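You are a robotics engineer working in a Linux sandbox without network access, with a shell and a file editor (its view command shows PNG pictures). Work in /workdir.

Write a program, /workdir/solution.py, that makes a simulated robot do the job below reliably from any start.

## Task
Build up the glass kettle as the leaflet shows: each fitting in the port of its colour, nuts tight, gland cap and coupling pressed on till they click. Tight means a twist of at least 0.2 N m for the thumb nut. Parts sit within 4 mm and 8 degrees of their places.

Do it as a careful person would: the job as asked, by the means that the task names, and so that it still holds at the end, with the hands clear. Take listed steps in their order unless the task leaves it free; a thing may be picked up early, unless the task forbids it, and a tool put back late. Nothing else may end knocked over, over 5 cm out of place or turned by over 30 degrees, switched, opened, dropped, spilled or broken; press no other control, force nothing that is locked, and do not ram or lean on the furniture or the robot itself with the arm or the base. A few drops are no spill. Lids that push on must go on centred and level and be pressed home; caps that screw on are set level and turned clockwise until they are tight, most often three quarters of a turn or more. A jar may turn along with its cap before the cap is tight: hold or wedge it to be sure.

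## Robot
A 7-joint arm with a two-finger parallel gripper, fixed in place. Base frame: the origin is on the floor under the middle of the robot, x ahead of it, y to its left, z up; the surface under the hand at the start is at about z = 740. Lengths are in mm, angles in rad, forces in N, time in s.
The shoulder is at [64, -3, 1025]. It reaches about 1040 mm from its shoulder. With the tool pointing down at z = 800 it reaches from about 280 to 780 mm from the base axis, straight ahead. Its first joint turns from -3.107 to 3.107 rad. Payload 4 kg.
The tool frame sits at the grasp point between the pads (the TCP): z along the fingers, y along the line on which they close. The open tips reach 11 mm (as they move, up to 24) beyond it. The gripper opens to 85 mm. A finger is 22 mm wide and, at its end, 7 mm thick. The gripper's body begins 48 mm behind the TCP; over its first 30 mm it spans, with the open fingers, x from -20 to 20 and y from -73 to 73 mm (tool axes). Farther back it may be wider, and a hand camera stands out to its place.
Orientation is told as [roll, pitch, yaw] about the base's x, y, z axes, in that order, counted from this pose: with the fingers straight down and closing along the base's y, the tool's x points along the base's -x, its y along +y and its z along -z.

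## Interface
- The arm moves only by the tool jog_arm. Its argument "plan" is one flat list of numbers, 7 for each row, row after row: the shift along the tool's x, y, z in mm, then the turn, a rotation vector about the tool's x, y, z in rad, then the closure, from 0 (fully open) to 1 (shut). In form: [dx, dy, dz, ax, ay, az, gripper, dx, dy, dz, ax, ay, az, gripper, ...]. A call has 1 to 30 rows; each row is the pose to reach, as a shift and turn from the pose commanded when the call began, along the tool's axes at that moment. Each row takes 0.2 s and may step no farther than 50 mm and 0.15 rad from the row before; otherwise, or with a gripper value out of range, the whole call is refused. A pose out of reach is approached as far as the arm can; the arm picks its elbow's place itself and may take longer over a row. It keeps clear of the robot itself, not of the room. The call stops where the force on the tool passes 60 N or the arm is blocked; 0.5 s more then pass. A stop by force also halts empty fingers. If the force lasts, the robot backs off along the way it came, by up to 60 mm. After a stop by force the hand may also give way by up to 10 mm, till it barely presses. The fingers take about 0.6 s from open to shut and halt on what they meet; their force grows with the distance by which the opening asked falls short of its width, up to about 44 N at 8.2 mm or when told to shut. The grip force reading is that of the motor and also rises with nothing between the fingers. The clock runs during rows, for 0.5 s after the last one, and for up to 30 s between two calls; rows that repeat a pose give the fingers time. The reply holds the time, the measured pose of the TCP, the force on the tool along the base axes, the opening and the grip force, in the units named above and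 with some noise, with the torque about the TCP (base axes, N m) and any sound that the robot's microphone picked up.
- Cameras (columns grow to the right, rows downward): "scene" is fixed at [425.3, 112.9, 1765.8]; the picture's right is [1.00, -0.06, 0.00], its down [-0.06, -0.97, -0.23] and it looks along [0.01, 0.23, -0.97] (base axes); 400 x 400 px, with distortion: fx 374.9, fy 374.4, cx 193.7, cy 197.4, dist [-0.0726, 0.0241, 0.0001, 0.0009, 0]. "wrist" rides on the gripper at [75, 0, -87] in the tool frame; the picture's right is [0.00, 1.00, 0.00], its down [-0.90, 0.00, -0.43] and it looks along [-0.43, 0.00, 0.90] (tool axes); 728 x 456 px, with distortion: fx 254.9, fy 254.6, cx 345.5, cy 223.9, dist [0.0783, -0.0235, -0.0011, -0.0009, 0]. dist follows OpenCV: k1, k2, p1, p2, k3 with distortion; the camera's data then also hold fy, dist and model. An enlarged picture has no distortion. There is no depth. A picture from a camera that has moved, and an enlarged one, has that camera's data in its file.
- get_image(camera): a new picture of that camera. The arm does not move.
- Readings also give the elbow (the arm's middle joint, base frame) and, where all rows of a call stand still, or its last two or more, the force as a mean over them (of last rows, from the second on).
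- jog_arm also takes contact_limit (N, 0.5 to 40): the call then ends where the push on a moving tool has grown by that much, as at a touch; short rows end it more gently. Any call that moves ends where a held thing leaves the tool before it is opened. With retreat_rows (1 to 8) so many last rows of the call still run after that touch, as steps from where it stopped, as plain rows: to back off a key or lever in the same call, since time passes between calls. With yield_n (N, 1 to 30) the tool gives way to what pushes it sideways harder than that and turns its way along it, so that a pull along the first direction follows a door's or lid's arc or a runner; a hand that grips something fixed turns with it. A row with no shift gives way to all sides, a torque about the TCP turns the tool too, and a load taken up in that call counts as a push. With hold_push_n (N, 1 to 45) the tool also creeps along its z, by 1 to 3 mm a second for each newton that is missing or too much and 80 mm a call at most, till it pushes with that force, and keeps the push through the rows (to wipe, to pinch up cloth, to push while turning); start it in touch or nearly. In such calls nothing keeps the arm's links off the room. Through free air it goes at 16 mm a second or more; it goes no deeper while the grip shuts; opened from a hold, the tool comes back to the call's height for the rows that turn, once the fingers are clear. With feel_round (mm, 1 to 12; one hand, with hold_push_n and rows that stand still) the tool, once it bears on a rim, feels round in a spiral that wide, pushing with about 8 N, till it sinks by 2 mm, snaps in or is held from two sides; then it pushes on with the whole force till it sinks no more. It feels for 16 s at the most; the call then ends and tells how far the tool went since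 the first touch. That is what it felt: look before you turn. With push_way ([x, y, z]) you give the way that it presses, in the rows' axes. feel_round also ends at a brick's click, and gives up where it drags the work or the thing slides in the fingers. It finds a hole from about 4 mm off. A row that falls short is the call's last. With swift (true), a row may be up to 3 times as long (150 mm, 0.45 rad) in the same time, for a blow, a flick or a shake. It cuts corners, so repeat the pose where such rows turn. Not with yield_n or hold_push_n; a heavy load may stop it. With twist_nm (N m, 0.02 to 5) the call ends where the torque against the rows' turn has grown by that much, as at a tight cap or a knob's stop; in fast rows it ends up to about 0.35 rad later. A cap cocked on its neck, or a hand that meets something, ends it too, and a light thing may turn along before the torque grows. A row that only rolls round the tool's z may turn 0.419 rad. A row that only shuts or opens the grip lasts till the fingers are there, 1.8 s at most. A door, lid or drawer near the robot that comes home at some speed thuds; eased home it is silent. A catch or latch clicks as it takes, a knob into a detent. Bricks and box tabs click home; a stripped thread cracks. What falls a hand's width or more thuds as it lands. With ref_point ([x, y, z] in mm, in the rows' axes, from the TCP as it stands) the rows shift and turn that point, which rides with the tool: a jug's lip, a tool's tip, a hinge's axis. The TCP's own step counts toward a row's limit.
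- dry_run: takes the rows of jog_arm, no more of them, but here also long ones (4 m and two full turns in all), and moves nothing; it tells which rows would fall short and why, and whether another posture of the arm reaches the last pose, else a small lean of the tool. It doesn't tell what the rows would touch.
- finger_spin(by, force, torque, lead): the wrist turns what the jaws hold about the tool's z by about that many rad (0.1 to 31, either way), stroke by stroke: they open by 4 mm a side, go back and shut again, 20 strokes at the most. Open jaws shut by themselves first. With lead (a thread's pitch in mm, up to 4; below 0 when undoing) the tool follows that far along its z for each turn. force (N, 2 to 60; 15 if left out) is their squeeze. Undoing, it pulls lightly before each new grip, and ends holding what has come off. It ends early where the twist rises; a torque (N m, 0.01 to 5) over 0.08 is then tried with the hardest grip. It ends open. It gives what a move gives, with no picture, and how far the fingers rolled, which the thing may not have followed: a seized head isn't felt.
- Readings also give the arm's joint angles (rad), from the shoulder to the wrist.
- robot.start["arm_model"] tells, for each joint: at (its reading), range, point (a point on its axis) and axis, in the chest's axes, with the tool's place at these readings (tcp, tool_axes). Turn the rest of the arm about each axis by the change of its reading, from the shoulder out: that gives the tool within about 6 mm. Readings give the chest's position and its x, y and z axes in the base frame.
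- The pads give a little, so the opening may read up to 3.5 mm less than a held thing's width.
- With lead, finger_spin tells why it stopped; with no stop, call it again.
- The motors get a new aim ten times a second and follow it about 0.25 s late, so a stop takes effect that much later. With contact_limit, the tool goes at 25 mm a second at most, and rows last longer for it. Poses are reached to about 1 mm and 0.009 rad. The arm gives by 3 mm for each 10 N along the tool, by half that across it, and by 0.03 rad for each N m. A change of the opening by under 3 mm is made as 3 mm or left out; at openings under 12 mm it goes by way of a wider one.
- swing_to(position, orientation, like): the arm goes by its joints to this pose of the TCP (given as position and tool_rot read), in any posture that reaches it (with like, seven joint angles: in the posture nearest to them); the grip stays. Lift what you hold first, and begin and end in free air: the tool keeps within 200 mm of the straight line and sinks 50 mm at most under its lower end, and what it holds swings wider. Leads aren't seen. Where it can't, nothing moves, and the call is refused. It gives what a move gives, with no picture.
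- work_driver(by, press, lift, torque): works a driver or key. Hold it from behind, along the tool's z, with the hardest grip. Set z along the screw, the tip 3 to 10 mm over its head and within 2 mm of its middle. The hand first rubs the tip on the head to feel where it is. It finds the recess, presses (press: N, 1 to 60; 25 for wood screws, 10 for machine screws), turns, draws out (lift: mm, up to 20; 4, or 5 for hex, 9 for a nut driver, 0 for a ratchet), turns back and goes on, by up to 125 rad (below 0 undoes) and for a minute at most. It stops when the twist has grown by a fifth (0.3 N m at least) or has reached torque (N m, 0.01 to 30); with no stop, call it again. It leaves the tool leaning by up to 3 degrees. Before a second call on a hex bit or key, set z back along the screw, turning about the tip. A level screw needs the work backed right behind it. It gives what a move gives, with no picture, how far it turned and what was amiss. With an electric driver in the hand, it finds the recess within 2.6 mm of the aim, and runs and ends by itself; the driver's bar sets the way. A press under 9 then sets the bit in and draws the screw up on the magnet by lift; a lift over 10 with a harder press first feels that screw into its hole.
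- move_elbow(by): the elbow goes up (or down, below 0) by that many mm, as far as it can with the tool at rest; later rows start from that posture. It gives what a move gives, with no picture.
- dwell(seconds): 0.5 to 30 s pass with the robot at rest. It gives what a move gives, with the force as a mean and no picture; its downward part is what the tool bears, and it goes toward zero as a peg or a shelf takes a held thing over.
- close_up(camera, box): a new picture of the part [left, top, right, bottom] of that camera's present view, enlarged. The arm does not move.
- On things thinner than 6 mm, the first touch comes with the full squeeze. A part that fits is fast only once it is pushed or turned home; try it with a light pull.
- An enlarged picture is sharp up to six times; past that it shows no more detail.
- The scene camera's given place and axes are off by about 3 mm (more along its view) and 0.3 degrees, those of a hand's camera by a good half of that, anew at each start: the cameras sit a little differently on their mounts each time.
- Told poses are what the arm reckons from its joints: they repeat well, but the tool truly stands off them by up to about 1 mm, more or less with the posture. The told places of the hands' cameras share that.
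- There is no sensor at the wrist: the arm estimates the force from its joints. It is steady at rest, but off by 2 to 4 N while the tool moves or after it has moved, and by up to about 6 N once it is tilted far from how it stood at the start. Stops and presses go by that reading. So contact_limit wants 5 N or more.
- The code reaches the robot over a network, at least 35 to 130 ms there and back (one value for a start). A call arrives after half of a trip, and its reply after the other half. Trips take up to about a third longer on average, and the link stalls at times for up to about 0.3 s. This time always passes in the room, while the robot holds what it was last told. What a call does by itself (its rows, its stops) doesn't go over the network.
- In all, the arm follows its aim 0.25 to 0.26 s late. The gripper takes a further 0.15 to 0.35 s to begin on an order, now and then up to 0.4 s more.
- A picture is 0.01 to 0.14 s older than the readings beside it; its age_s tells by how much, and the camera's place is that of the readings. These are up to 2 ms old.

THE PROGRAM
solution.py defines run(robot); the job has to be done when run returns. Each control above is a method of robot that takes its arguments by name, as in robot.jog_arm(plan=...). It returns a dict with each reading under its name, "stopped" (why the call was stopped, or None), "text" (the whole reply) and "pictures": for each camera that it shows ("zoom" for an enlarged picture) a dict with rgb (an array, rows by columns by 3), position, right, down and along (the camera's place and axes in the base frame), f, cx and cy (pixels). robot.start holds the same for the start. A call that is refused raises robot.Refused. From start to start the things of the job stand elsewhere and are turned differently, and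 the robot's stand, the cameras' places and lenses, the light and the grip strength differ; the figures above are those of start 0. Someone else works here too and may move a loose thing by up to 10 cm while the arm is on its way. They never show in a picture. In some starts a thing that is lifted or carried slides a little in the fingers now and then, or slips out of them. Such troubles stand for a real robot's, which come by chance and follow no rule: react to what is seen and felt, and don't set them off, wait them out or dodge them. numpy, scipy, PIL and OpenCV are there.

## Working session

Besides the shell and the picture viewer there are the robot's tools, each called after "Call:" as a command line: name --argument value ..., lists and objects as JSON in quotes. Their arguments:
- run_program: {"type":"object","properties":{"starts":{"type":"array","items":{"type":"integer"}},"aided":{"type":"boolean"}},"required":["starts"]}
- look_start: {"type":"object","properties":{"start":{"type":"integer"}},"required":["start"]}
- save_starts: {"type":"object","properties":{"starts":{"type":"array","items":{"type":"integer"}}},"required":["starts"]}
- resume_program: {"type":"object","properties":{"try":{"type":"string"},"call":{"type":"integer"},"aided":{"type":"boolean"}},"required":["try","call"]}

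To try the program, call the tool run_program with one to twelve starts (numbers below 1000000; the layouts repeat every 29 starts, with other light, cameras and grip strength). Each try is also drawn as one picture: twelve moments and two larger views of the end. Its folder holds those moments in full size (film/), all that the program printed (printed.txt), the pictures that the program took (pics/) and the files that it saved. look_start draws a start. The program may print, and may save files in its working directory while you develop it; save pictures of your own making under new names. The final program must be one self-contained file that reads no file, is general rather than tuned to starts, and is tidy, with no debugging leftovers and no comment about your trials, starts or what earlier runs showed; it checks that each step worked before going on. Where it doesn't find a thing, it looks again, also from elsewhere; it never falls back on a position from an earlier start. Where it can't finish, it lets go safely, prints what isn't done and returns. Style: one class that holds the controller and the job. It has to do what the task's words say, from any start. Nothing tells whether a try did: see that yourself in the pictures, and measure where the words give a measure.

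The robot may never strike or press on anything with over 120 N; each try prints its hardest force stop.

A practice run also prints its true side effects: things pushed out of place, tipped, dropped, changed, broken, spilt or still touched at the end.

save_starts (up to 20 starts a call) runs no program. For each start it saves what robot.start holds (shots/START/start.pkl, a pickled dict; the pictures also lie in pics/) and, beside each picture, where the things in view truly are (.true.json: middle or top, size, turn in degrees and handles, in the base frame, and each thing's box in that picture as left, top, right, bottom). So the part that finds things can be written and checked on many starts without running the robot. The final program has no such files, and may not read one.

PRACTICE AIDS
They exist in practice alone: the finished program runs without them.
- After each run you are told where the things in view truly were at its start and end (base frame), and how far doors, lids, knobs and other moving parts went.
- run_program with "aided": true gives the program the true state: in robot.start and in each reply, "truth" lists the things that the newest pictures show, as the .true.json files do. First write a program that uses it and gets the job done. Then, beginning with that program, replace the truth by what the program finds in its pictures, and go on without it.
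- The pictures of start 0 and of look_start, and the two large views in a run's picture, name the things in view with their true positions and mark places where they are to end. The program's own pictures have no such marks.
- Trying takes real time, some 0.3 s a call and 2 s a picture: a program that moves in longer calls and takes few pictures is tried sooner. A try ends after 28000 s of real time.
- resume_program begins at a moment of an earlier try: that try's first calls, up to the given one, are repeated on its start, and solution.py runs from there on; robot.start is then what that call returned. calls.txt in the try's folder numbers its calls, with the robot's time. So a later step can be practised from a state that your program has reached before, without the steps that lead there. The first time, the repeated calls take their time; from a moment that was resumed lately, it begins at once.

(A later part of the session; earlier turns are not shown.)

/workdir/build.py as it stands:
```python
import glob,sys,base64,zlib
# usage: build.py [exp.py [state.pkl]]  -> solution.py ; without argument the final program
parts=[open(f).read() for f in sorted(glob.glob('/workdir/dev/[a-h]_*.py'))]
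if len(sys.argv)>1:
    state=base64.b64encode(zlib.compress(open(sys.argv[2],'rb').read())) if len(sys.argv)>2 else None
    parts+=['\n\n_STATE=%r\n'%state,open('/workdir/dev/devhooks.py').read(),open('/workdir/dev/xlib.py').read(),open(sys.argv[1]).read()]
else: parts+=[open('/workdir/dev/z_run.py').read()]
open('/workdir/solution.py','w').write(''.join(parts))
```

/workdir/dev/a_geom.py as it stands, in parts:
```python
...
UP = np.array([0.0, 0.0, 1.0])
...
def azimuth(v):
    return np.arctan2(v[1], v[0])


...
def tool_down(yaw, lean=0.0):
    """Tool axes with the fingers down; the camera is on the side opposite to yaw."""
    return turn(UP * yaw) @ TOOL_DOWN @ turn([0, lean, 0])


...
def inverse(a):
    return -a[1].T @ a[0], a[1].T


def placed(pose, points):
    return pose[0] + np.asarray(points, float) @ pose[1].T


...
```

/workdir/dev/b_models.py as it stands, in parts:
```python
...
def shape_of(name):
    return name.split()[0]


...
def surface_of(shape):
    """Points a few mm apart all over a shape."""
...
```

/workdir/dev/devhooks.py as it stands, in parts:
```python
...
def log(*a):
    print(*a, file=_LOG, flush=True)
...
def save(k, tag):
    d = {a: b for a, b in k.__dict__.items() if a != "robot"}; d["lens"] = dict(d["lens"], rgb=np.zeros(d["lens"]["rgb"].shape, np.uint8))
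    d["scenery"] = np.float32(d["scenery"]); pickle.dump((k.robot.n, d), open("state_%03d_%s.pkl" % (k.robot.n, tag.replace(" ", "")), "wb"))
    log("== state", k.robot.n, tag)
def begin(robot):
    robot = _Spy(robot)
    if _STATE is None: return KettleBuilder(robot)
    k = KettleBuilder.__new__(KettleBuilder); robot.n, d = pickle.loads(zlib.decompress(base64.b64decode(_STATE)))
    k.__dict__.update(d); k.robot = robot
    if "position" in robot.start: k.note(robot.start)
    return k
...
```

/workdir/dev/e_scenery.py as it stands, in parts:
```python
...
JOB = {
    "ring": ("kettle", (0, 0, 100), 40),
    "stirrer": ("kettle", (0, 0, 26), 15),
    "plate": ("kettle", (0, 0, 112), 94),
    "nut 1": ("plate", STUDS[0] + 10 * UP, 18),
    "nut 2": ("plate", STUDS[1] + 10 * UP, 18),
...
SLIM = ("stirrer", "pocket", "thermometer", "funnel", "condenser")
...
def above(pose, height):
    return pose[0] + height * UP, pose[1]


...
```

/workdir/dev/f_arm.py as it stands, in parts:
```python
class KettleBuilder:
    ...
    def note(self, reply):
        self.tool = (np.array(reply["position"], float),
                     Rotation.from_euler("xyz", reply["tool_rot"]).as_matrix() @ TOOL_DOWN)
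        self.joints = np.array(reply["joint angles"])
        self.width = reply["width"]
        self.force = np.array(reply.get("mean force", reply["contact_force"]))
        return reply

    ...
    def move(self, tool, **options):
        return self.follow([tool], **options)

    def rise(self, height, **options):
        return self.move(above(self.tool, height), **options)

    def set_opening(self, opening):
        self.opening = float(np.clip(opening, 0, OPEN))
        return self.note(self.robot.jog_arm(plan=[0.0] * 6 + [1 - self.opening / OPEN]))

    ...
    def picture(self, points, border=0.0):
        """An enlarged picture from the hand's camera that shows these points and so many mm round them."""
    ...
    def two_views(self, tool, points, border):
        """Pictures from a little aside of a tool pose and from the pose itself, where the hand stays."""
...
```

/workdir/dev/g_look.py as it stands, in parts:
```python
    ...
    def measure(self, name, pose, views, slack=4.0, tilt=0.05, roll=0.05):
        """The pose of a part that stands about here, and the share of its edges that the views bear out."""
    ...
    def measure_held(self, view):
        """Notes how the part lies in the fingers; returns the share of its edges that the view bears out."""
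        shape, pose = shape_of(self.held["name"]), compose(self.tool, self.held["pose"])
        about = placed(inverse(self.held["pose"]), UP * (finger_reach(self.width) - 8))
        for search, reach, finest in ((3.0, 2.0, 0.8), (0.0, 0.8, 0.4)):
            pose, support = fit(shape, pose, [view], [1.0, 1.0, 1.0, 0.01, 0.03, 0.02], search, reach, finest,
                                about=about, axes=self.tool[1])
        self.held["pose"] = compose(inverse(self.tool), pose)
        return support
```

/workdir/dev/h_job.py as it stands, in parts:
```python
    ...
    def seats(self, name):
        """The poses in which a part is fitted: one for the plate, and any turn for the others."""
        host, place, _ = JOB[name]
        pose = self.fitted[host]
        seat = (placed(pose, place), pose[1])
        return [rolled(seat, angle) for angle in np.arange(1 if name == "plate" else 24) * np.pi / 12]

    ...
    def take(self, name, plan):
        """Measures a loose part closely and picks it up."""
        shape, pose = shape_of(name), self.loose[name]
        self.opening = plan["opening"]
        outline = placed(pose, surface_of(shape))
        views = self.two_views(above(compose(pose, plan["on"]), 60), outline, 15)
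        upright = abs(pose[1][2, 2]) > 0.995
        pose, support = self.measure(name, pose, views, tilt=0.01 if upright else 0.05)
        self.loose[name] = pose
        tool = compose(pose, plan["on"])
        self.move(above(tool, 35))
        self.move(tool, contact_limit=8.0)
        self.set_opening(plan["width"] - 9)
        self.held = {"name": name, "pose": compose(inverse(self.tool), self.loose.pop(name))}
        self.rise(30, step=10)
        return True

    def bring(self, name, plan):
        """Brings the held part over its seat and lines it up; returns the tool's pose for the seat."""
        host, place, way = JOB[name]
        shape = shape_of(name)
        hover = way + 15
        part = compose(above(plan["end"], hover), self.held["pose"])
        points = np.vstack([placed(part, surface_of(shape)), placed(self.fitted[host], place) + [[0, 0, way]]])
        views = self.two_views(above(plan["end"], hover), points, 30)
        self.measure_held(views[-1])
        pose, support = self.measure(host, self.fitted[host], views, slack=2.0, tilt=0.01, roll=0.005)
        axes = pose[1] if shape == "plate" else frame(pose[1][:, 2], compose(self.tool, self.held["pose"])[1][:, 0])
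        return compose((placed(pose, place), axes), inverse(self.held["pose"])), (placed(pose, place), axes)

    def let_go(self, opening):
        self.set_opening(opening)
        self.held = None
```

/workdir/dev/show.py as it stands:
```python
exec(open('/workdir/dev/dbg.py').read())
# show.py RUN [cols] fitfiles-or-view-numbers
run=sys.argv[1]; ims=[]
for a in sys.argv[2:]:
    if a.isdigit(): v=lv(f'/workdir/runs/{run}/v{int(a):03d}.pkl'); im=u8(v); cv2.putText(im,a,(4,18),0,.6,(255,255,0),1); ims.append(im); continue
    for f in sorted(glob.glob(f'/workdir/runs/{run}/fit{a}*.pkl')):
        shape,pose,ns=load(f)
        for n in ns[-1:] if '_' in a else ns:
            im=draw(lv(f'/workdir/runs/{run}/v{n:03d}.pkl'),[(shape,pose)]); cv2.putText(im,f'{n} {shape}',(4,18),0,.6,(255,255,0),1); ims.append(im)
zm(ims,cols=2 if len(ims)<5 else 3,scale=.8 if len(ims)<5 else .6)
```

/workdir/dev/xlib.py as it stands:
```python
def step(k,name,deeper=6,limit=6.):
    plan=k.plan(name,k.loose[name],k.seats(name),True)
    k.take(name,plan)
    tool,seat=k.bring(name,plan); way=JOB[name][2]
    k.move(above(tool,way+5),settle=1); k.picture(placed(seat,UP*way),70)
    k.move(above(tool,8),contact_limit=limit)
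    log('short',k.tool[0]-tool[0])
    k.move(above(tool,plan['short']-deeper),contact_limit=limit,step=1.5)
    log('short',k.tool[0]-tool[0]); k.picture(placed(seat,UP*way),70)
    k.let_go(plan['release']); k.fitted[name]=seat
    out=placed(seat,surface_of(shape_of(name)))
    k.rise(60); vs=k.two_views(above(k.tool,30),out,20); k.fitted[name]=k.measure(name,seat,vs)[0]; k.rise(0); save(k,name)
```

Call:
resume_program --try "013_start0" --call 127

```text
start 0: the program ran to its end; ended at 369 s after 57 calls; force stops 0; side effects: none; picture: runs/014_start0/film.png
truly, at the start (base frame, mm): paddle stirrer middle [551.0, 563.0, 755.0], turned 75.0 degrees; seal ring middle [414.0, 166.0, 746.0], turned -135.0 degrees; head plate middle [232.0, 379.0, 762.0], turned 129.0 degrees; stirrer gland middle [234.0, 561.0, 817.0], turned -45.0 degrees; thermometer pocket middle [321.0, 484.0, 749.0], turned 158.0 degrees; stem thermometer middle [352.0, 291.0, 750.0], turned -25.0 degrees; dropping funnel middle [671.0, 237.0, 757.0], turned -165.0 degrees; funnel stopper middle [496.0, 98.0, 779.0], turned -45.0 degrees; coil condenser middle [595.0, 101.0, 803.0], turned -172.0 degrees; vacuum nozzle middle [581.0, 183.0, 788.0], turned -45.0 degrees; gland cap middle [376.0, 631.0, 747.0], turned -59.0 degrees; stirrer coupling middle [561.0, 363.0, 751.0], turned -20.0 degrees; thumb nut middle [538.0, 275.0, 748.0], turned 6.0 degrees; thumb nut middle [621.0, 389.0, 748.0], turned -8.0 degrees; thumb nut middle [404.0, 545.0, 748.0], turned 23.0 degrees; glass kettle middle [444.0, 409.0, 810.0], turned -45.0 degrees
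truly, at the end (base frame, mm): paddle stirrer middle [444.0, 408.0, 856.0], turned 47.0 degrees; seal ring middle [445.0, 409.0, 846.0], turned 166.0 degrees; head plate middle [452.0, 417.0, 874.0], turned -45.0 degrees; stirrer gland middle [234.0, 561.0, 817.0], turned -45.0 degrees; thermometer pocket middle [321.0, 484.0, 749.0], turned 158.0 degrees; stem thermometer middle [352.0, 291.0, 750.0], turned -25.0 degrees; dropping funnel middle [671.0, 237.0, 757.0], turned -165.0 degrees; funnel stopper middle [496.0, 98.0, 779.0], turned -45.0 degrees; coil condenser middle [595.0, 101.0, 803.0], turned -172.0 degrees; vacuum nozzle middle [581.0, 183.0, 788.0], turned -45.0 degrees; gland cap middle [376.0, 631.0, 747.0], turned -59.0 degrees; stirrer coupling middle [561.0, 363.0, 751.0], turned -20.0 degrees; thumb nut middle [538.0, 275.0, 748.0], turned 6.0 degrees; thumb nut middle [621.0, 389.0, 748.0], turned -8.0 degrees; thumb nut middle [495.0, 460.0, 876.0], turned 148.0 degrees; glass kettle middle [444.0, 409.0, 810.0], turned -45.0 degrees
```

```bash
cd /workdir && W=420 ./L 014 | grep -vE "^  #[0-9]+ t[0-9]+ (j|swing) [0-9]+  p"; ls runs/014_start0 | grep -E "^(fit|v)" | tr '\n' ' '
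```

```text
MEASURE stirrer d [ 0.32 -0.07 -1.96] tilt 0.4 at [443.26 408.12 763.64] axis [  0.06   0.05 100.  ] support 0.62 cpu 0.2
PLAN plate {'cost': 0.84,'on': ([ 0., 0.,55.]),'width': 26.8,'opening': 48.8,'lean': 0.0,'end': ([443.8,408.8,907. ]),'short': 0,'release': 48.8} cpu 0.4
MEASURE plate d [-0.74  0.04 -0.24] tilt 0.2 at [240.05 385.68 739.66] axis [ -0.24  -0.   100.  ] support 0.75 cpu 0.7
  #141 t238 j 1 {'contact_limit': 8.0} p [240.0,385.8,795.0] [-0.007,-0.003,1.717] f [-1.5,0.3,0.4] tz 0.05 w 49.1 0.1 q3 0.0  
HELD plate d [ 0.08 -0.41  0.33] tilt 0.1 [-0.12  0.02  0.01] support 0.6591948715763849
MEASURE kettle d [-0.66 -1.15  0.43] tilt 0.8 at [443.33 407.76 740.43] axis [ 0.59  1.17 99.99] support 0.64 cpu 0.2
  #152 t262 j 3 {'contact_limit': 6.0} p [444.7,409.9,915.3] [-0.018,-0.016,-1.314] f [-0.9,1.4,-3.8] tz 0.02 w 26.8 41.0 q3 -0.0  
short [-0.08  0.33  7.42]
  #153 t264 j 9 {'contact_limit': 6.0} p [444.7,409.4,906.9] [-0.009,-0.01,-1.316] f [-0.5,-0.1,-2.3] tz 0.02 w 26.8 40.3 q3 -0.0 stopped in row 9: TOUCH 
short [-0.08 -0.17 -0.98]
MEASURE plate d [ 0.37  0.19 -0.86] tilt 0.6 at [444.36 409.26 851.57] axis [ -0.05   0.28 100.  ] support 0.61 cpu 0.7
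== state 161 plate
PLAN nut 1 {'cost': 0.84,'on': ([ 0. , 0. ,28.6]),'width': 24.8,'opening': 46.8,'lean': 0.0,'end': ([495.3,460.2,890.1]),'short': 0,'release': 46.8} cpu 0.9
MEASURE nut 1 d [0.22 0.05 0.1 ] tilt 0.6 at [403.59 545.44 739.56] axis [ 1.19 -0.29 99.99] support 0.90 cpu 0.1
  #167 t279 j 1 {'contact_limit': 8.0} p [403.6,544.8,766.0] [-0.007,0.007,-0.922] f [-0.9,0.3,0.0] tz 0.14 w 48.4 0.0 q3 -0.1  
HELD nut 1 d [-0.93  0.65  0.16] tilt 0.6 [-0.25 -0.58 -0.01] support 0.7917055539569071
MEASURE plate d [-0.56  0.48 -0.25] tilt 0.8 at [443.81 409.74 851.32] axis [ 0.75 -0.82 99.99] support 0.63 cpu 0.2
== state 178 nutover
  #179 t303 j 15 {'contact_limit': 6.0} p [495.2,459.9,895.8] [-0.002,0.007,1.311] f [-0.9,0.2,1.0] tz 0.05 w 25.2 37.3 q3 0.0 stopped in row 14: TOUCH 
short [-0.15  0.32  7.53]
  #181 t336 finge 0 {'by': 6.3,'lead': 1.25,'torque': 0.35,'force': 25.0} p [495.5,460.5,894.2] [0.005,0.003,1.292] f [-1.0,-0.4,0.5] tz 0.04 w 38.0 0.2 q3 0.3  {'fingers rolled': 6.301,'strokes': 3}
clock: 335.9
position: [495.5,460.5,894.2]
tool_rot: [0.005,0.003,1.292]
contact_force: [-1.0,-0.4,0.5]
mean force: [-0.99,-0.36,0.42]
ft_torque: [-0.05,-0.15,0.04]
width: 38.0
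grasp_force: 0.2
joint angles: [0.932,0.915,0.312,0.929,-0.255,1.337,-2.525]
elbow: [264.0,264.9,1280.0]
chest position: [0.1,0.1,1025.0]
chest axes: [[1.0,0.0,0.0],[0.0,1.0,0.0],[0.0,0.0,1.0]]
fingers rolled: 6.301
strokes: 3
short [0.15 0.92 5.93]
  #183 t369 finge 0 {'by': 6.3,'lead': 1.25,'torque': 0.35,'force': 25.0} p [495.3,460.3,893.3] [0.002,-0.004,1.278] f [-0.7,-0.3,1.0] tz -0.17 w 38.0 0.1 q3 0.4  {'fingers rolled': 6.301,'strokes': 3}
clock: 368.8
position: [495.3,460.3,893.3]
tool_rot: [0.002,-0.004,1.278]
contact_force: [-0.7,-0.3,1.0]
mean force: [-0.63,-0.27,0.92]
ft_torque: [0.11,-0.22,-0.17]
width: 38.0
grasp_force: 0.1
joint angles: [0.955,0.911,0.361,0.948,-0.297,1.325,-2.517]
elbow: [258.1,268.9,1281.0]
chest position: [0.1,0.1,1025.0]
chest axes: [[1.0,0.0,0.0],[0.0,1.0,0.0],[0.0,0.0,1.0]]
fingers rolled: 6.301
strokes: 3
short [-0.05  0.72  5.03]
fit133_stirrer.pkl fit139_plate.pkl fit149_kettle.pkl fit149_plate.pkl fit160_plate.pkl fit165_nut.pkl fit175_nut.pkl fit175_plate.pkl v131.pkl v133.pkl v137.pkl v139.pkl v147.pkl v149.pkl v151.pkl v154.pkl v158.pkl v160.pkl v163.pkl v165.pkl v173.pkl v175.pkl v177.pkl v180.pkl v182.pkl v184.pkl 
```

```bash
cd /workdir && python3 dev/show.py 014_start0 133_ 149_k 149_p 165_ 175_n 175_p 177 180 184
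```

```text
(no output)
```

View /workdir/pics/m.png

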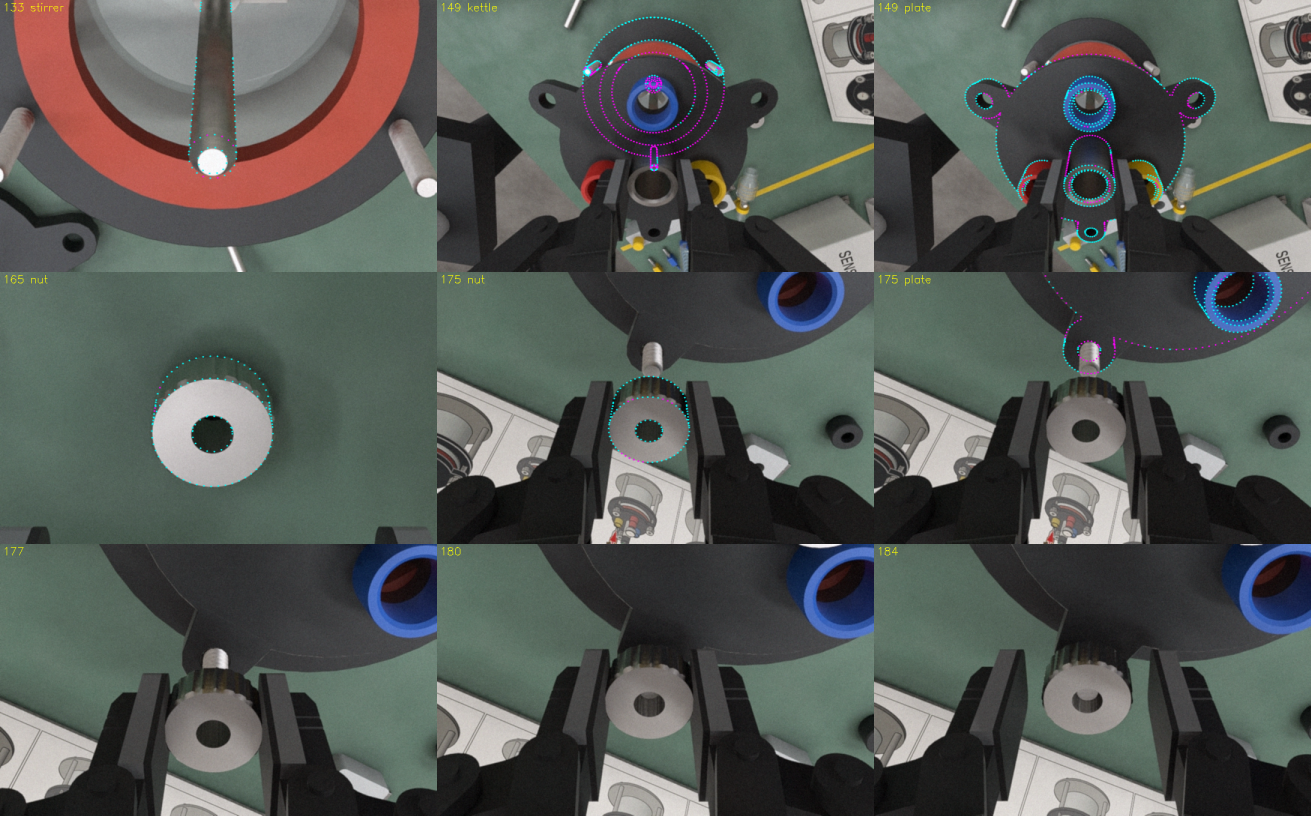

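```bash
cd /workdir && cat > dev/x4.py <<'E'
def run(robot):
    k=begin(robot); K=k.fitted['kettle']; k.robot.n=184
    k.held=None; k.fitted['plate']=(placed(K,[0,0,112]),K[1]); seat=k.seats('nut 1')[0]; k.fitted['nut 1']=seat
    r=k.note(k.robot.finger_spin(by=31.,lead=1.25,torque=0.35,force=25.)); log(r['text'][-200:])
    k.opening=40; k.rise(40); vs=k.two_views(above(k.tool,10),placed(seat,surface_of('nut')),20); k.measure('nut 1',seat,vs,tilt=.002); k.rise(0); save(k,'nut1')
    name='nut 2'
    plan=k.plan(name,k.loose[name],k.seats(name),True)
    k.take(name,plan)
    tool,seat=k.bring(name,plan); way=JOB[name][2]
    k.move(above(tool,way+3),settle=1)
    k.move(above(tool,0),contact_limit=6.,step=1.5); log('short',k.tool[0]-tool[0]); k.rise(0); save(k,'nut2on')
    def roll(a,dz,**kw):
        n=int(abs(a)/0.41)+1; g=1-k.opening/85
        return k.note(k.robot.jog_arm(plan=[float(x) for i in range(1,n+1) for x in (0,0,dz*i/n,0,0,a*i/n,g)],**kw))
    for i in range(14):
        k.set_opening(36); a=-1.5-k.joints[6] if i==0 else -3.0
        roll(a,0); log('q',k.joints); k.set_opening(15)
        r=roll(3.0,1.25*3/6.28,twist_nm=0.3); log('q',k.joints,'short',k.tool[0]-tool[0])
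        if r['stopped']: break
    log(r['text'][-500:])
    k.let_go(40); k.rise(40); vs=k.two_views(above(k.tool,10),placed(seat,surface_of('nut')),20); k.measure('nut 2',seat,vs,tilt=.002)
E
sed -i 's/slack=2.0, tilt=0.01, roll=0.005/slack=2.0, tilt=0.0005, roll=0.002/' dev/h_job.py; python3 build.py dev/x4.py runs/014_start0/state_178_nutover.pkl
```

```text
(no output)
```

Call:
resume_program --try "014_start0" --call 184

```text
start 0: the program ran to its end; ended at 591 s after 84 calls; force stops 0; side effects: none; picture: runs/015_start0/film.png
truly, at the start (base frame, mm): paddle stirrer middle [551.0, 563.0, 755.0], turned 75.0 degrees; seal ring middle [414.0, 166.0, 746.0], turned -135.0 degrees; head plate middle [232.0, 379.0, 762.0], turned 129.0 degrees; stirrer gland middle [234.0, 561.0, 817.0], turned -45.0 degrees; thermometer pocket middle [321.0, 484.0, 749.0], turned 158.0 degrees; stem thermometer middle [352.0, 291.0, 750.0], turned -25.0 degrees; dropping funnel middle [671.0, 237.0, 757.0], turned -165.0 degrees; funnel stopper middle [496.0, 98.0, 779.0], turned -45.0 degrees; coil condenser middle [595.0, 101.0, 803.0], turned -172.0 degrees; vacuum nozzle middle [581.0, 183.0, 788.0], turned -45.0 degrees; gland cap middle [376.0, 631.0, 747.0], turned -59.0 degrees; stirrer coupling middle [561.0, 363.0, 751.0], turned -20.0 degrees; thumb nut middle [538.0, 275.0, 748.0], turned 6.0 degrees; thumb nut middle [621.0, 389.0, 748.0], turned -8.0 degrees; thumb nut middle [404.0, 545.0, 748.0], turned 23.0 degrees; glass kettle middle [444.0, 409.0, 810.0], turned -45.0 degrees
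truly, at the end (base frame, mm): paddle stirrer middle [444.0, 409.0, 856.0], turned 47.0 degrees; seal ring middle [445.0, 409.0, 846.0], turned 166.0 degrees; head plate middle [451.0, 417.0, 875.0], turned -45.0 degrees; thermometer pocket middle [321.0, 484.0, 749.0], turned 158.0 degrees; stem thermometer middle [352.0, 291.0, 750.0], turned -25.0 degrees; dropping funnel middle [671.0, 237.0, 757.0], turned -165.0 degrees; funnel stopper middle [496.0, 98.0, 779.0], turned -45.0 degrees; coil condenser middle [595.0, 101.0, 803.0], turned -172.0 degrees; vacuum nozzle middle [581.0, 183.0, 788.0], turned -45.0 degrees; gland cap middle [376.0, 631.0, 747.0], turned -59.0 degrees; stirrer coupling middle [561.0, 363.0, 751.0], turned -20.0 degrees; thumb nut middle [538.0, 275.0, 748.0], turned 6.0 degrees; thumb nut middle [374.0, 427.0, 870.0], turned 82.0 degrees; thumb nut middle [495.0, 460.0, 873.0], turned 128.0 degrees; glass kettle middle [444.0, 409.0, 810.0], turned -45.0 degrees; collar nut middle [186.0, 677.0, 753.0], turned -45.0 degrees
```

```bash
cd /workdir && W=330 ./L 015 | grep -vE "^  #[0-9]+ t[0-9]+ (j|swing) [0-9]+  p" | grep -vE "^(chest|elbow|joint|grasp|width|ft_|mean)"
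```

```text
  #185 t430 finge 0 {'by': 31.0,'lead': 1.25,'torque': 0.35,'force': 25.0} p [495.1,460.2,889.9] [-0.005,-0.012,0.92] f [-1.4,0.4,-0.3] tz -0.07 w 38.0 0.0 q3 0.5  {'fingers rolled': 12.915,'strokes': 5}
 0.483,0.977,-0.389,1.312,-2.824]
fingers rolled: 12.915
strokes: 5
MEASURE nut 1 d [0.13 0.52 1.66] tilt 0.0 at [494.86 460.36 863.72] axis [ -0.12   0.04 100.  ] support 0.88 cpu 0.1
== state 191 nut1
PLAN nut 2 {'cost': 0.73,'on': ([ 0. , 0. ,28.6]),'width': 24.8,'opening': 46.8,'lean': 0.0,'end': ([374.3,427.4,890.6]),'short': 0,'release': 46.8} cpu 0.3
MEASURE nut 2 d [ 0.08 -0.35 -0.07] tilt 0.9 at [621.27 388.47 739.48] axis [-1.8   0.7  99.98] support 0.93 cpu 0.1
  #199 t451 j 1 {'contact_limit': 8.0} p [620.3,389.4,768.3] [0.004,0.016,2.995] f [-1.9,1.0,1.5] tz 0.09 w 46.8 0.0 q3 0.0  
HELD nut 2 d [-0.49 -0.88  0.51] tilt 2.4 [ 0.1  -2.38  0.  ] support 0.7675193057987546
MEASURE plate d [ 0.5   0.95 -0.08] tilt 0.1 at [444.39 409.82 851.92] axis [ -0.03   0.05 100.  ] support 0.64 cpu 0.3
  #209 t469 j 14 {'contact_limit': 6.0} p [375.5,426.8,898.0] [0.005,0.04,-0.783] f [-0.2,0.4,0.5] tz 0.14 w 26.0 39.4 q3 -0.1 stopped in row 13: TOUCH 
short [-0.39 -1.18  6.49]
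== state 210 nut2on
q [ 0.41  1.53 -2.08  1.42  1.6   2.05  3.06]
  #214 t479 j 8 {'twist_nm': 0.3} p [374.8,427.6,896.6] [-0.003,0.038,-1.251] f [1.8,2.3,0.7] tz 0.03 w 25.6 43.5 q3 -0.1  
q [ 0.87  0.65 -0.07  1.45  0.01  1.03  0.96] short [-1.09 -0.38  5.09]
q [ 0.4   1.51 -2.04  1.42  1.56  2.01  3.06]
  #218 t488 j 8 {'twist_nm': 0.3} p [374.5,428.0,896.4] [-0.005,0.044,-1.248] f [1.2,1.6,0.6] tz 0.13 w 25.2 42.3 q3 -0.0  
q [ 0.91  0.64 -0.01  1.45 -0.04  1.03  1.  ] short [-1.39  0.02  4.89]
q [ 0.4   1.51 -2.04  1.41  1.56  2.    3.06]
  #222 t497 j 8 {'twist_nm': 0.3} p [374.8,427.8,895.9] [-0.005,0.039,-1.253] f [1.1,2.9,0.5] tz 0.05 w 25.6 40.3 q3 -0.0  
q [ 0.91  0.64 -0.    1.45 -0.04  1.03  0.99] short [-1.09 -0.18  4.39]
q [ 0.4   1.51 -2.04  1.42  1.56  2.    3.06]
  #226 t506 j 8 {'twist_nm': 0.3} p [374.5,427.7,894.5] [-0.007,0.04,-1.253] f [0.7,2.8,0.5] tz 0.16 w 25.6 40.6 q3 0.0  
q [ 0.91  0.65  0.    1.45 -0.04  1.03  1.  ] short [-1.39 -0.28  2.99]
q [ 0.4   1.51 -2.04  1.42  1.56  2.    3.06]
  #230 t514 j 8 {'twist_nm': 0.3} p [374.7,427.4,894.5] [-0.004,0.04,-1.25] f [0.2,1.3,1.1] tz 0.07 w 26.0 43.0 q3 0.0  
q [ 0.91  0.64  0.    1.45 -0.04  1.03  1.  ] short [-1.19 -0.58  2.99]
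q [ 0.4   1.51 -2.03  1.42  1.56  2.    3.06]
  #234 t523 j 8 {'twist_nm': 0.3} p [374.4,427.9,894.4] [-0.004,0.038,-1.25] f [2.4,1.9,0.5] tz -0.07 w 25.2 42.3 q3 0.0  
q [ 0.92  0.64  0.01  1.45 -0.05  1.03  1.  ] short [-1.49 -0.08  2.89]
q [ 0.39  1.51 -2.03  1.42  1.56  2.    3.06]
  #238 t532 j 8 {'twist_nm': 0.3} p [374.4,427.9,893.1] [-0.005,0.04,-1.242] f [1.0,3.4,-0.1] tz 0.19 w 25.2 39.7 q3 0.0  
q [ 0.92  0.65  0.01  1.45 -0.04  1.03  1.01] short [-1.49 -0.08  1.59]
q [ 0.39  1.51 -2.03  1.42  1.55  1.99  3.06]
  #242 t542 j 8 {'twist_nm': 0.3} p [374.4,427.7,893.0] [0.0,0.042,-1.248] f [1.3,3.6,0.1] tz 0.1 w 26.0 41.0 q3 0.0  
q [ 0.92  0.64  0.01  1.46 -0.05  1.02  1.  ] short [-1.49 -0.28  1.49]
q [ 0.39  1.5  -2.02  1.42  1.55  1.99  3.06]
  #246 t551 j 8 {'twist_nm': 0.3} p [374.5,427.8,891.8] [-0.005,0.038,-1.251] f [0.9,1.9,0.4] tz 0.16 w 26.0 44.0 q3 0.0  
q [ 0.93  0.65  0.02  1.46 -0.05  1.02  1.01] short [-1.39 -0.18  0.29]
q [ 0.39  1.5  -2.02  1.42  1.55  1.99  3.06]
  #250 t559 j 8 {'twist_nm': 0.3} p [374.6,427.2,891.8] [-0.003,0.042,-1.248] f [1.3,0.8,0.2] tz 0.14 w 25.2 41.4 q3 0.0  
q [ 0.92  0.65  0.02  1.46 -0.06  1.02  1.01] short [-1.29 -0.78  0.29]
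q [ 0.39  1.5  -2.02  1.42  1.55  1.98  3.06]
  #254 t568 j 8 {'twist_nm': 0.3} p [374.4,427.4,890.5] [-0.005,0.038,-1.246] f [1.3,2.8,0.1] tz 0.05 w 25.2 39.6 q3 0.0  
q [ 0.93  0.65  0.03  1.46 -0.06  1.02  1.02] short [-1.49 -0.58 -1.01]
q [ 0.39  1.5  -2.01  1.42  1.55  1.98  3.06]
  #258 t577 j 8 {'twist_nm': 0.3} p [374.5,427.4,890.3] [-0.005,0.038,-1.25] f [1.5,2.3,0.2] tz 0.13 w 25.6 41.4 q3 0.0  
q [ 0.93  0.65  0.03  1.46 -0.07  1.02  1.02] short [-1.39 -0.58 -1.21]
q [ 0.39  1.5  -2.01  1.43  1.55  1.98  3.06]
  #262 t586 j 8 {'twist_nm': 0.3} p [373.9,428.0,888.9] [0.002,0.037,-0.939] f [-0.8,-0.2,-0.1] tz -0.01 w 25.2 41.6 q3 -0.2 stopped in row 8: the torque grew by the amount asked; the commanded pose is now the measured one 
q [ 0.79  0.67 -0.21  1.44  0.11  1.03  1.19] short [-1.99  0.02 -2.61]
[373.9,428.0,888.9]
tool_rot: [0.002,0.037,-0.939]
contact_force: [-0.8,-0.2,-0.1]
stopped in row 8: the torque grew by the amount asked; the commanded pose is now the measured one
MEASURE nut 2 d [-0.88 -0.59 -0.08] tilt 0.1 at [374.   428.01 861.81] axis [  0.15  -0.03 100.  ] support 0.87 cpu 0.1
```

```bash
cd /workdir && tail -1 runs/015_start0/calls.txt; cat > dev/x4.py <<'E'
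def run(robot):
    k=begin(robot); K=k.fitted['kettle']; k.robot.n=268
    k.held=None; k.loose.pop('nut 2'); k.fitted['nut 2']=k.seats('nut 2')[0]; seat=k.seats('nut 1')[0]
    k.opening=40
    vs=k.two_views((seat[0]+90*UP,tool_down(azimuth(seat[0]-k.base)+np.pi)),placed(seat,surface_of('nut')),60); nut=k.measure('nut 1',seat,vs,tilt=.0005)[0]
    k.measure('plate',k.fitted['plate'],vs,tilt=.05)
    def roll(a,dz,step=.41,**kw):
        n=int(abs(a)/step)+1; g=1-k.opening/85
        return k.note(k.robot.jog_arm(plan=[float(x) for i in range(1,n+1) for x in (0,0,dz*i/n,0,0,a*i/n,g)],**kw))
    k.move((nut[0]+29*UP,k.tool[1]),contact_limit=8.); k.rise(0); save(k,'onnut')
    for i in range(4):
        k.set_opening(36); roll(k.joints[6]-2.0,0); k.set_opening(15); out=[]
        for j in range(20):
            r=roll(.2,.04); out.append(r['ft_torque'][2])
            if 'sound' in r['text']: log('SOUND',r['text'][-100:])
        log('TZ',out,k.joints,k.tool[0]-seat[0])
        if max(np.abs(out))>0.7: break
    k.let_go(40); k.rise(40); vs=k.two_views(above(k.tool,10),placed(seat,surface_of('nut')),60); k.measure('nut 1',seat,vs,tilt=.0005); k.measure('plate',k.fitted['plate'],vs,tilt=.05); k.rise(0); save(k,'nut1b')
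E
python3 build.py dev/x4.py runs/015_start0/state_191_nut1.pkl
```

```text
268 591.4 s close_up
```

Call:
resume_program --try "015_start0" --call 268

```text
start 0: the program ran to its end; ended at 712 s after 107 calls; force stops 0; side effects: none; picture: runs/016_start0/film.png
truly, at the start (base frame, mm): paddle stirrer middle [551.0, 563.0, 755.0], turned 75.0 degrees; seal ring middle [414.0, 166.0, 746.0], turned -135.0 degrees; head plate middle [232.0, 379.0, 762.0], turned 129.0 degrees; stirrer gland middle [234.0, 561.0, 817.0], turned -45.0 degrees; thermometer pocket middle [321.0, 484.0, 749.0], turned 158.0 degrees; stem thermometer middle [352.0, 291.0, 750.0], turned -25.0 degrees; dropping funnel middle [671.0, 237.0, 757.0], turned -165.0 degrees; funnel stopper middle [496.0, 98.0, 779.0], turned -45.0 degrees; coil condenser middle [595.0, 101.0, 803.0], turned -172.0 degrees; vacuum nozzle middle [581.0, 183.0, 788.0], turned -45.0 degrees; gland cap middle [376.0, 631.0, 747.0], turned -59.0 degrees; stirrer coupling middle [561.0, 363.0, 751.0], turned -20.0 degrees; thumb nut middle [538.0, 275.0, 748.0], turned 6.0 degrees; thumb nut middle [621.0, 389.0, 748.0], turned -8.0 degrees; thumb nut middle [404.0, 545.0, 748.0], turned 23.0 degrees; glass kettle middle [444.0, 409.0, 810.0], turned -45.0 degrees
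truly, at the end (base frame, mm): paddle stirrer middle [444.0, 408.0, 856.0], turned 47.0 degrees; seal ring middle [445.0, 409.0, 846.0], turned 166.0 degrees; head plate middle [451.0, 416.0, 874.0], turned -46.0 degrees; stirrer gland middle [234.0, 561.0, 817.0], turned -45.0 degrees; thermometer pocket middle [321.0, 484.0, 749.0], turned 158.0 degrees; stem thermometer middle [352.0, 291.0, 750.0], turned -25.0 degrees; dropping funnel middle [671.0, 237.0, 757.0], turned -165.0 degrees; funnel stopper middle [496.0, 98.0, 779.0], turned -45.0 degrees; coil condenser middle [595.0, 101.0, 803.0], turned -172.0 degrees; vacuum nozzle middle [581.0, 183.0, 788.0], turned -45.0 degrees; gland cap middle [376.0, 631.0, 747.0], turned -59.0 degrees; stirrer coupling middle [561.0, 363.0, 751.0], turned -20.0 degrees; thumb nut middle [538.0, 275.0, 748.0], turned 6.0 degrees; thumb nut middle [374.0, 427.0, 871.0], turned 103.0 degrees; thumb nut middle [495.0, 460.0, 871.0], turned 139.0 degrees; glass kettle middle [444.0, 409.0, 810.0], turned -45.0 degrees
```

```bash
cd /workdir && W=330 ./L 016 | grep -vE "^  #[0-9]+ t[0-9]+ (j|swing) [0-9]+  p"
```

```text
MEASURE nut 1 d [-0.17  0.15  2.15] tilt 0.0 at [494.56 459.99 864.21] axis [ -0.08  -0.04 100.  ] support 0.90 cpu 0.1
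MEASURE plate d [-0.51  0.35  0.98] tilt 0.7 at [443.38 409.22 852.98] axis [-1.22  0.54 99.99] support 0.60 cpu 0.3
  #275 t606 j 2 {'contact_limit': 8.0} p [494.8,460.1,892.3] [0.0,0.0,-2.328] f [-1.3,0.9,0.3] tz -0.03 w 40.4 0.1 q3 -0.0  
== state 276 onnut
TZ [0.03,0.13,0.13,0.08,0.13,0.17,0.0,0.06,0.02,0.07,-0.02,0.05,0.03,0.18,0.11,0.08,0.08,0.17,0.15,0.05] [ 0.7   0.92 -0.27  0.94  0.22  1.31 -2.12] [-0.13  0.17 29.94]
TZ [0.05,0.05,0.03,0.1,0.03,-0.11,0.06,0.09,0.0,0.12,-0.02,-0.01,0.16,0.12,0.17,0.05,0.07,0.1,0.12,0.22] [ 0.67  0.93 -0.36  0.93  0.29  1.32 -2.04] [-0.03 -0.23 30.04]
TZ [0.02,0.05,0.08,0.06,-0.02,0.16,0.09,0.05,0.12,0.0,0.18,0.18,0.08,0.29,0.07,0.28,0.14,0.29,0.29,0.33] [ 0.66  0.94 -0.4   0.93  0.33  1.32 -2.02] [-0.03 -0.13 30.04]
TZ [0.4,0.42,0.21,0.49,0.35,0.18,0.13,0.3,0.2,0.6,0.38,0.41,0.46,0.08,0.57,0.29,0.27,0.37,0.14,0.43] [ 0.65  0.94 -0.43  0.94  0.36  1.32 -2.01] [-0.43  0.07 31.04]
MEASURE nut 1 d [-0.4  -0.06  0.07] tilt 0.0 at [494.33 459.78 862.13] axis [ -0.08  -0.03 100.  ] support 0.91 cpu 0.1
MEASURE plate d [-0.49 -0.17 -0.17] tilt 0.1 at [443.4  408.7  851.83] axis [ -0.17  -0.26 100.  ] support 0.71 cpu 0.5
== state 375 nut1b
```

```bash
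cd /workdir && cat > dev/x4.py <<'E'
def run(robot):
    r=robot.get_image(camera='scene'); 
    for t in r.get('truth',[]) if isinstance(r.get('truth'),list) else [r.get('truth')]:
        if 'nut' in str(t) or 'plate' in str(t): log(str(t)[:900])
    r=robot.get_image(camera='wrist'); log(type(r.get('truth')), [k for k in r])
    for t in r.get('truth',[]) if isinstance(r.get('truth'),list) else [r.get('truth')]:
        if 'nut' in str(t) or 'plate' in str(t): log(str(t)[:900])
E
python3 build.py dev/x4.py
```

```text
(no output)
```

Call:
resume_program --try "015_start0" --call 268 --aided true

```text
start 0: the program ran to its end; ended at 595 s after 2 calls; force stops 0; side effects: none; picture: runs/017_start0/film.png
truly, at the start (base frame, mm): paddle stirrer middle [551.0, 563.0, 755.0], turned 75.0 degrees; seal ring middle [414.0, 166.0, 746.0], turned -135.0 degrees; head plate middle [232.0, 379.0, 762.0], turned 129.0 degrees; stirrer gland middle [234.0, 561.0, 817.0], turned -45.0 degrees; thermometer pocket middle [321.0, 484.0, 749.0], turned 158.0 degrees; stem thermometer middle [352.0, 291.0, 750.0], turned -25.0 degrees; dropping funnel middle [671.0, 237.0, 757.0], turned -165.0 degrees; funnel stopper middle [496.0, 98.0, 779.0], turned -45.0 degrees; coil condenser middle [595.0, 101.0, 803.0], turned -172.0 degrees; vacuum nozzle middle [581.0, 183.0, 788.0], turned -45.0 degrees; gland cap middle [376.0, 631.0, 747.0], turned -59.0 degrees; stirrer coupling middle [561.0, 363.0, 751.0], turned -20.0 degrees; thumb nut middle [538.0, 275.0, 748.0], turned 6.0 degrees; thumb nut middle [621.0, 389.0, 748.0], turned -8.0 degrees; thumb nut middle [404.0, 545.0, 748.0], turned 23.0 degrees; glass kettle middle [444.0, 409.0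, 810.0], turned -45.0 degrees
truly, at the end (base frame, mm): paddle stirrer middle [444.0, 408.0, 856.0], turned 48.0 degrees; seal ring middle [445.0, 409.0, 846.0], turned 166.0 degrees; head plate middle [451.0, 417.0, 875.0], turned -45.0 degrees; thermometer pocket middle [321.0, 484.0, 749.0], turned 158.0 degrees; stem thermometer middle [352.0, 291.0, 750.0], turned -25.0 degrees; dropping funnel middle [671.0, 237.0, 757.0], turned -165.0 degrees; funnel stopper middle [496.0, 98.0, 779.0], turned -45.0 degrees; coil condenser middle [595.0, 101.0, 803.0], turned -172.0 degrees; vacuum nozzle middle [581.0, 183.0, 788.0], turned -45.0 degrees; gland cap middle [376.0, 631.0, 747.0], turned -59.0 degrees; stirrer coupling middle [561.0, 363.0, 751.0], turned -20.0 degrees; thumb nut middle [538.0, 275.0, 748.0], turned 6.0 degrees; thumb nut middle [374.0, 427.0, 870.0], turned 97.0 degrees; thumb nut middle [495.0, 460.0, 873.0], turned 128.0 degrees; glass kettle middle [444.0, 409.0, 810.0], turned -45.0 degrees; collar nut middle [186.0, 677.0, 753.0], turned -45.0 degrees
```

```bash
cd /workdir && W=400 ./L 017
```

```text
{'name': 'head plate','centre': [451.0,417.0,875.0],'size': [147.0,144.0,44.0],'yaw': -45.0,'tilt': 1,'foot_top_z': [851.0,900.0]}
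{'name': 'thumb nut','centre': [538.0,275.0,748.0],'size': [26.0,26.0,17.0],'yaw': 6.0,'tilt': 0,'foot_top_z': [740.0,757.0]}
{'name': 'thumb nut','centre': [374.0,427.0,870.0],'size': [26.0,26.0,17.0],'yaw': 97.0,'tilt': 0,'foot_top_z': [862.0,879.0]}
{'name': 'thumb nut','centre': [495.0,460.0,873.0],'size': [26.0,26.0,17.0],'yaw': 128.0,'tilt': 0,'foot_top_z': [864.0,881.0]}
{'name': 'collar nut','centre': [186.0,677.0,753.0],'size': [50.0,50.0,26.0],'yaw': -45.0,'tilt': 0,'foot_top_z': [740.0,766.0]}
<class 'list'> ['stopped','text','taken','truth','pictures']
{'name': 'head plate','centre': [451.0,417.0,875.0],'size': [147.0,144.0,44.0],'yaw': -45.0,'tilt': 1,'foot_top_z': [851.0,900.0]}
{'name': 'thumb nut','centre': [538.0,275.0,748.0],'size': [26.0,26.0,17.0],'yaw': 6.0,'tilt': 0,'foot_top_z': [740.0,757.0]}
{'name': 'thumb nut','centre': [374.0,427.0,870.0],'size': [26.0,26.0,17.0],'yaw': 97.0,'tilt': 0,'foot_top_z': [862.0,879.0]}
{'name': 'thumb nut','centre': [495.0,460.0,873.0],'size': [26.0,26.0,17.0],'yaw': 128.0,'tilt': 0,'foot_top_z': [864.0,881.0]}
{'name': 'collar nut','centre': [186.0,677.0,753.0],'size': [50.0,50.0,26.0],'yaw': -45.0,'tilt': 0,'foot_top_z': [740.0,766.0]}
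```

```bash
cd /workdir && sed -i 's/tilt=0.01 if upright else 0.05/tilt=0.0005 if upright else 0.05/; s/upright = abs(pose\[1\]\[2, 2\]) > 0.995/upright = pose[1][2, 2] > 0.995\n        pose = (pose[0], frame(UP, pose[1][:, 0])) if upright else pose/' dev/h_job.py && sed -i 's/\[1.0, 1.0, 1.0, 0.01, 0.03, 0.02\]/[1.0, 1.0, 1.0, 0.001, 0.002, 0.02]/' dev/g_look.py && cat > dev/xlib.py <<'E'
def step(k,name,deeper=6,limit=6.,press=0):
    plan=k.plan(name,k.loose[name],k.seats(name),True)
    if plan is None: log('NO PLAN',name); return
    k.take(name,plan)
    tool,seat=k.bring(name,plan); way=JOB[name][2]
    k.move(above(tool,way+5),settle=1); k.picture(placed(seat,UP*way),60)
    k.move(above(tool,plan['short']-deeper),contact_limit=limit,step=5)
    log('short',k.tool[0]-tool[0]); k.picture(placed(seat,UP*way),60)
    if press:
        for f in (10.,20.,30.,44.):
            r=k.note(k.robot.jog_arm(plan=[0.,0,0,0,0,0,1-k.opening/85]*5,hold_push_n=f)); log('short',k.tool[0]-tool[0],r['text'][-200:].split('\n')[-1])
    k.let_go(plan['release']); k.fitted[name]=seat
    out=placed(seat,surface_of(shape_of(name)))
    k.rise(70); K=k.fitted['kettle']
    vs=k.two_views((np.r_[seat[0][:2],max(out[:,2].max(),K[0][2]+200)+60],tool_down(azimuth(K[0]-k.base)+np.pi)),out,20); k.fitted[name]=k.measure(name,seat,vs,tilt=.03 if name in SLIM else .001)[0]
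    log('REL',name,placed(inverse(K),k.fitted[name][0])); k.rise(0); save(k,name)
E
cat > dev/x4.py <<'E'
def run(robot):
    k=begin(robot)
    step(k,'gland'); step(k,'cap',press=1); step(k,'coupling',press=1)
    for n in ('pocket','thermometer','funnel','stopper','condenser','nozzle'): step(k,n)
E
python3 build.py dev/x4.py runs/016_start0/state_375_nut1b.pkl
```

```text
(no output)
```

Call:
resume_program --try "016_start0" --call 375

```text
start 0: the program ran to its end; ended at 1084 s after 235 calls; force stops 0; side effects: none; picture: runs/018_start0/film.png
truly, at the start (base frame, mm): paddle stirrer middle [551.0, 563.0, 755.0], turned 75.0 degrees; seal ring middle [414.0, 166.0, 746.0], turned -135.0 degrees; head plate middle [232.0, 379.0, 762.0], turned 129.0 degrees; stirrer gland middle [234.0, 561.0, 817.0], turned -45.0 degrees; thermometer pocket middle [321.0, 484.0, 749.0], turned 158.0 degrees; stem thermometer middle [352.0, 291.0, 750.0], turned -25.0 degrees; dropping funnel middle [671.0, 237.0, 757.0], turned -165.0 degrees; funnel stopper middle [496.0, 98.0, 779.0], turned -45.0 degrees; coil condenser middle [595.0, 101.0, 803.0], turned -172.0 degrees; vacuum nozzle middle [581.0, 183.0, 788.0], turned -45.0 degrees; gland cap middle [376.0, 631.0, 747.0], turned -59.0 degrees; stirrer coupling middle [561.0, 363.0, 751.0], turned -20.0 degrees; thumb nut middle [538.0, 275.0, 748.0], turned 6.0 degrees; thumb nut middle [621.0, 389.0, 748.0], turned -8.0 degrees; thumb nut middle [404.0, 545.0, 748.0], turned 23.0 degrees; glass kettle middle [444.0, 409.0, 810.0], turned -45.0 degrees
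truly, at the end (base frame, mm): head plate middle [452.0, 416.0, 874.0], turned -46.0 degrees; stirrer gland middle [444.0, 409.0, 897.0], turned -105.0 degrees; thermometer pocket middle [327.0, 479.0, 749.0], turned 157.0 degrees; stem thermometer middle [418.0, 381.0, 845.0], turned 163.0 degrees; dropping funnel middle [480.0, 399.0, 908.0], turned -165.0 degrees; funnel stopper middle [480.0, 399.0, 981.0], turned 132.0 degrees; coil condenser middle [436.0, 442.0, 919.0], turned 31.0 degrees; vacuum nozzle middle [434.0, 445.0, 992.0], turned 174.0 degrees; gland cap middle [376.0, 631.0, 747.0], turned -59.0 degrees; stirrer coupling middle [444.0, 409.0, 943.0], turned 30.0 degrees; thumb nut middle [538.0, 275.0, 748.0], turned 6.0 degrees; thumb nut middle [374.0, 427.0, 871.0], turned 103.0 degrees; thumb nut middle [495.0, 460.0, 871.0], turned 139.0 degrees; glass kettle middle [444.0, 409.0, 810.0], turned -45.0 degrees; leaflet middle [671.0, 635.0, 873.0], turned -45.0 degrees
```

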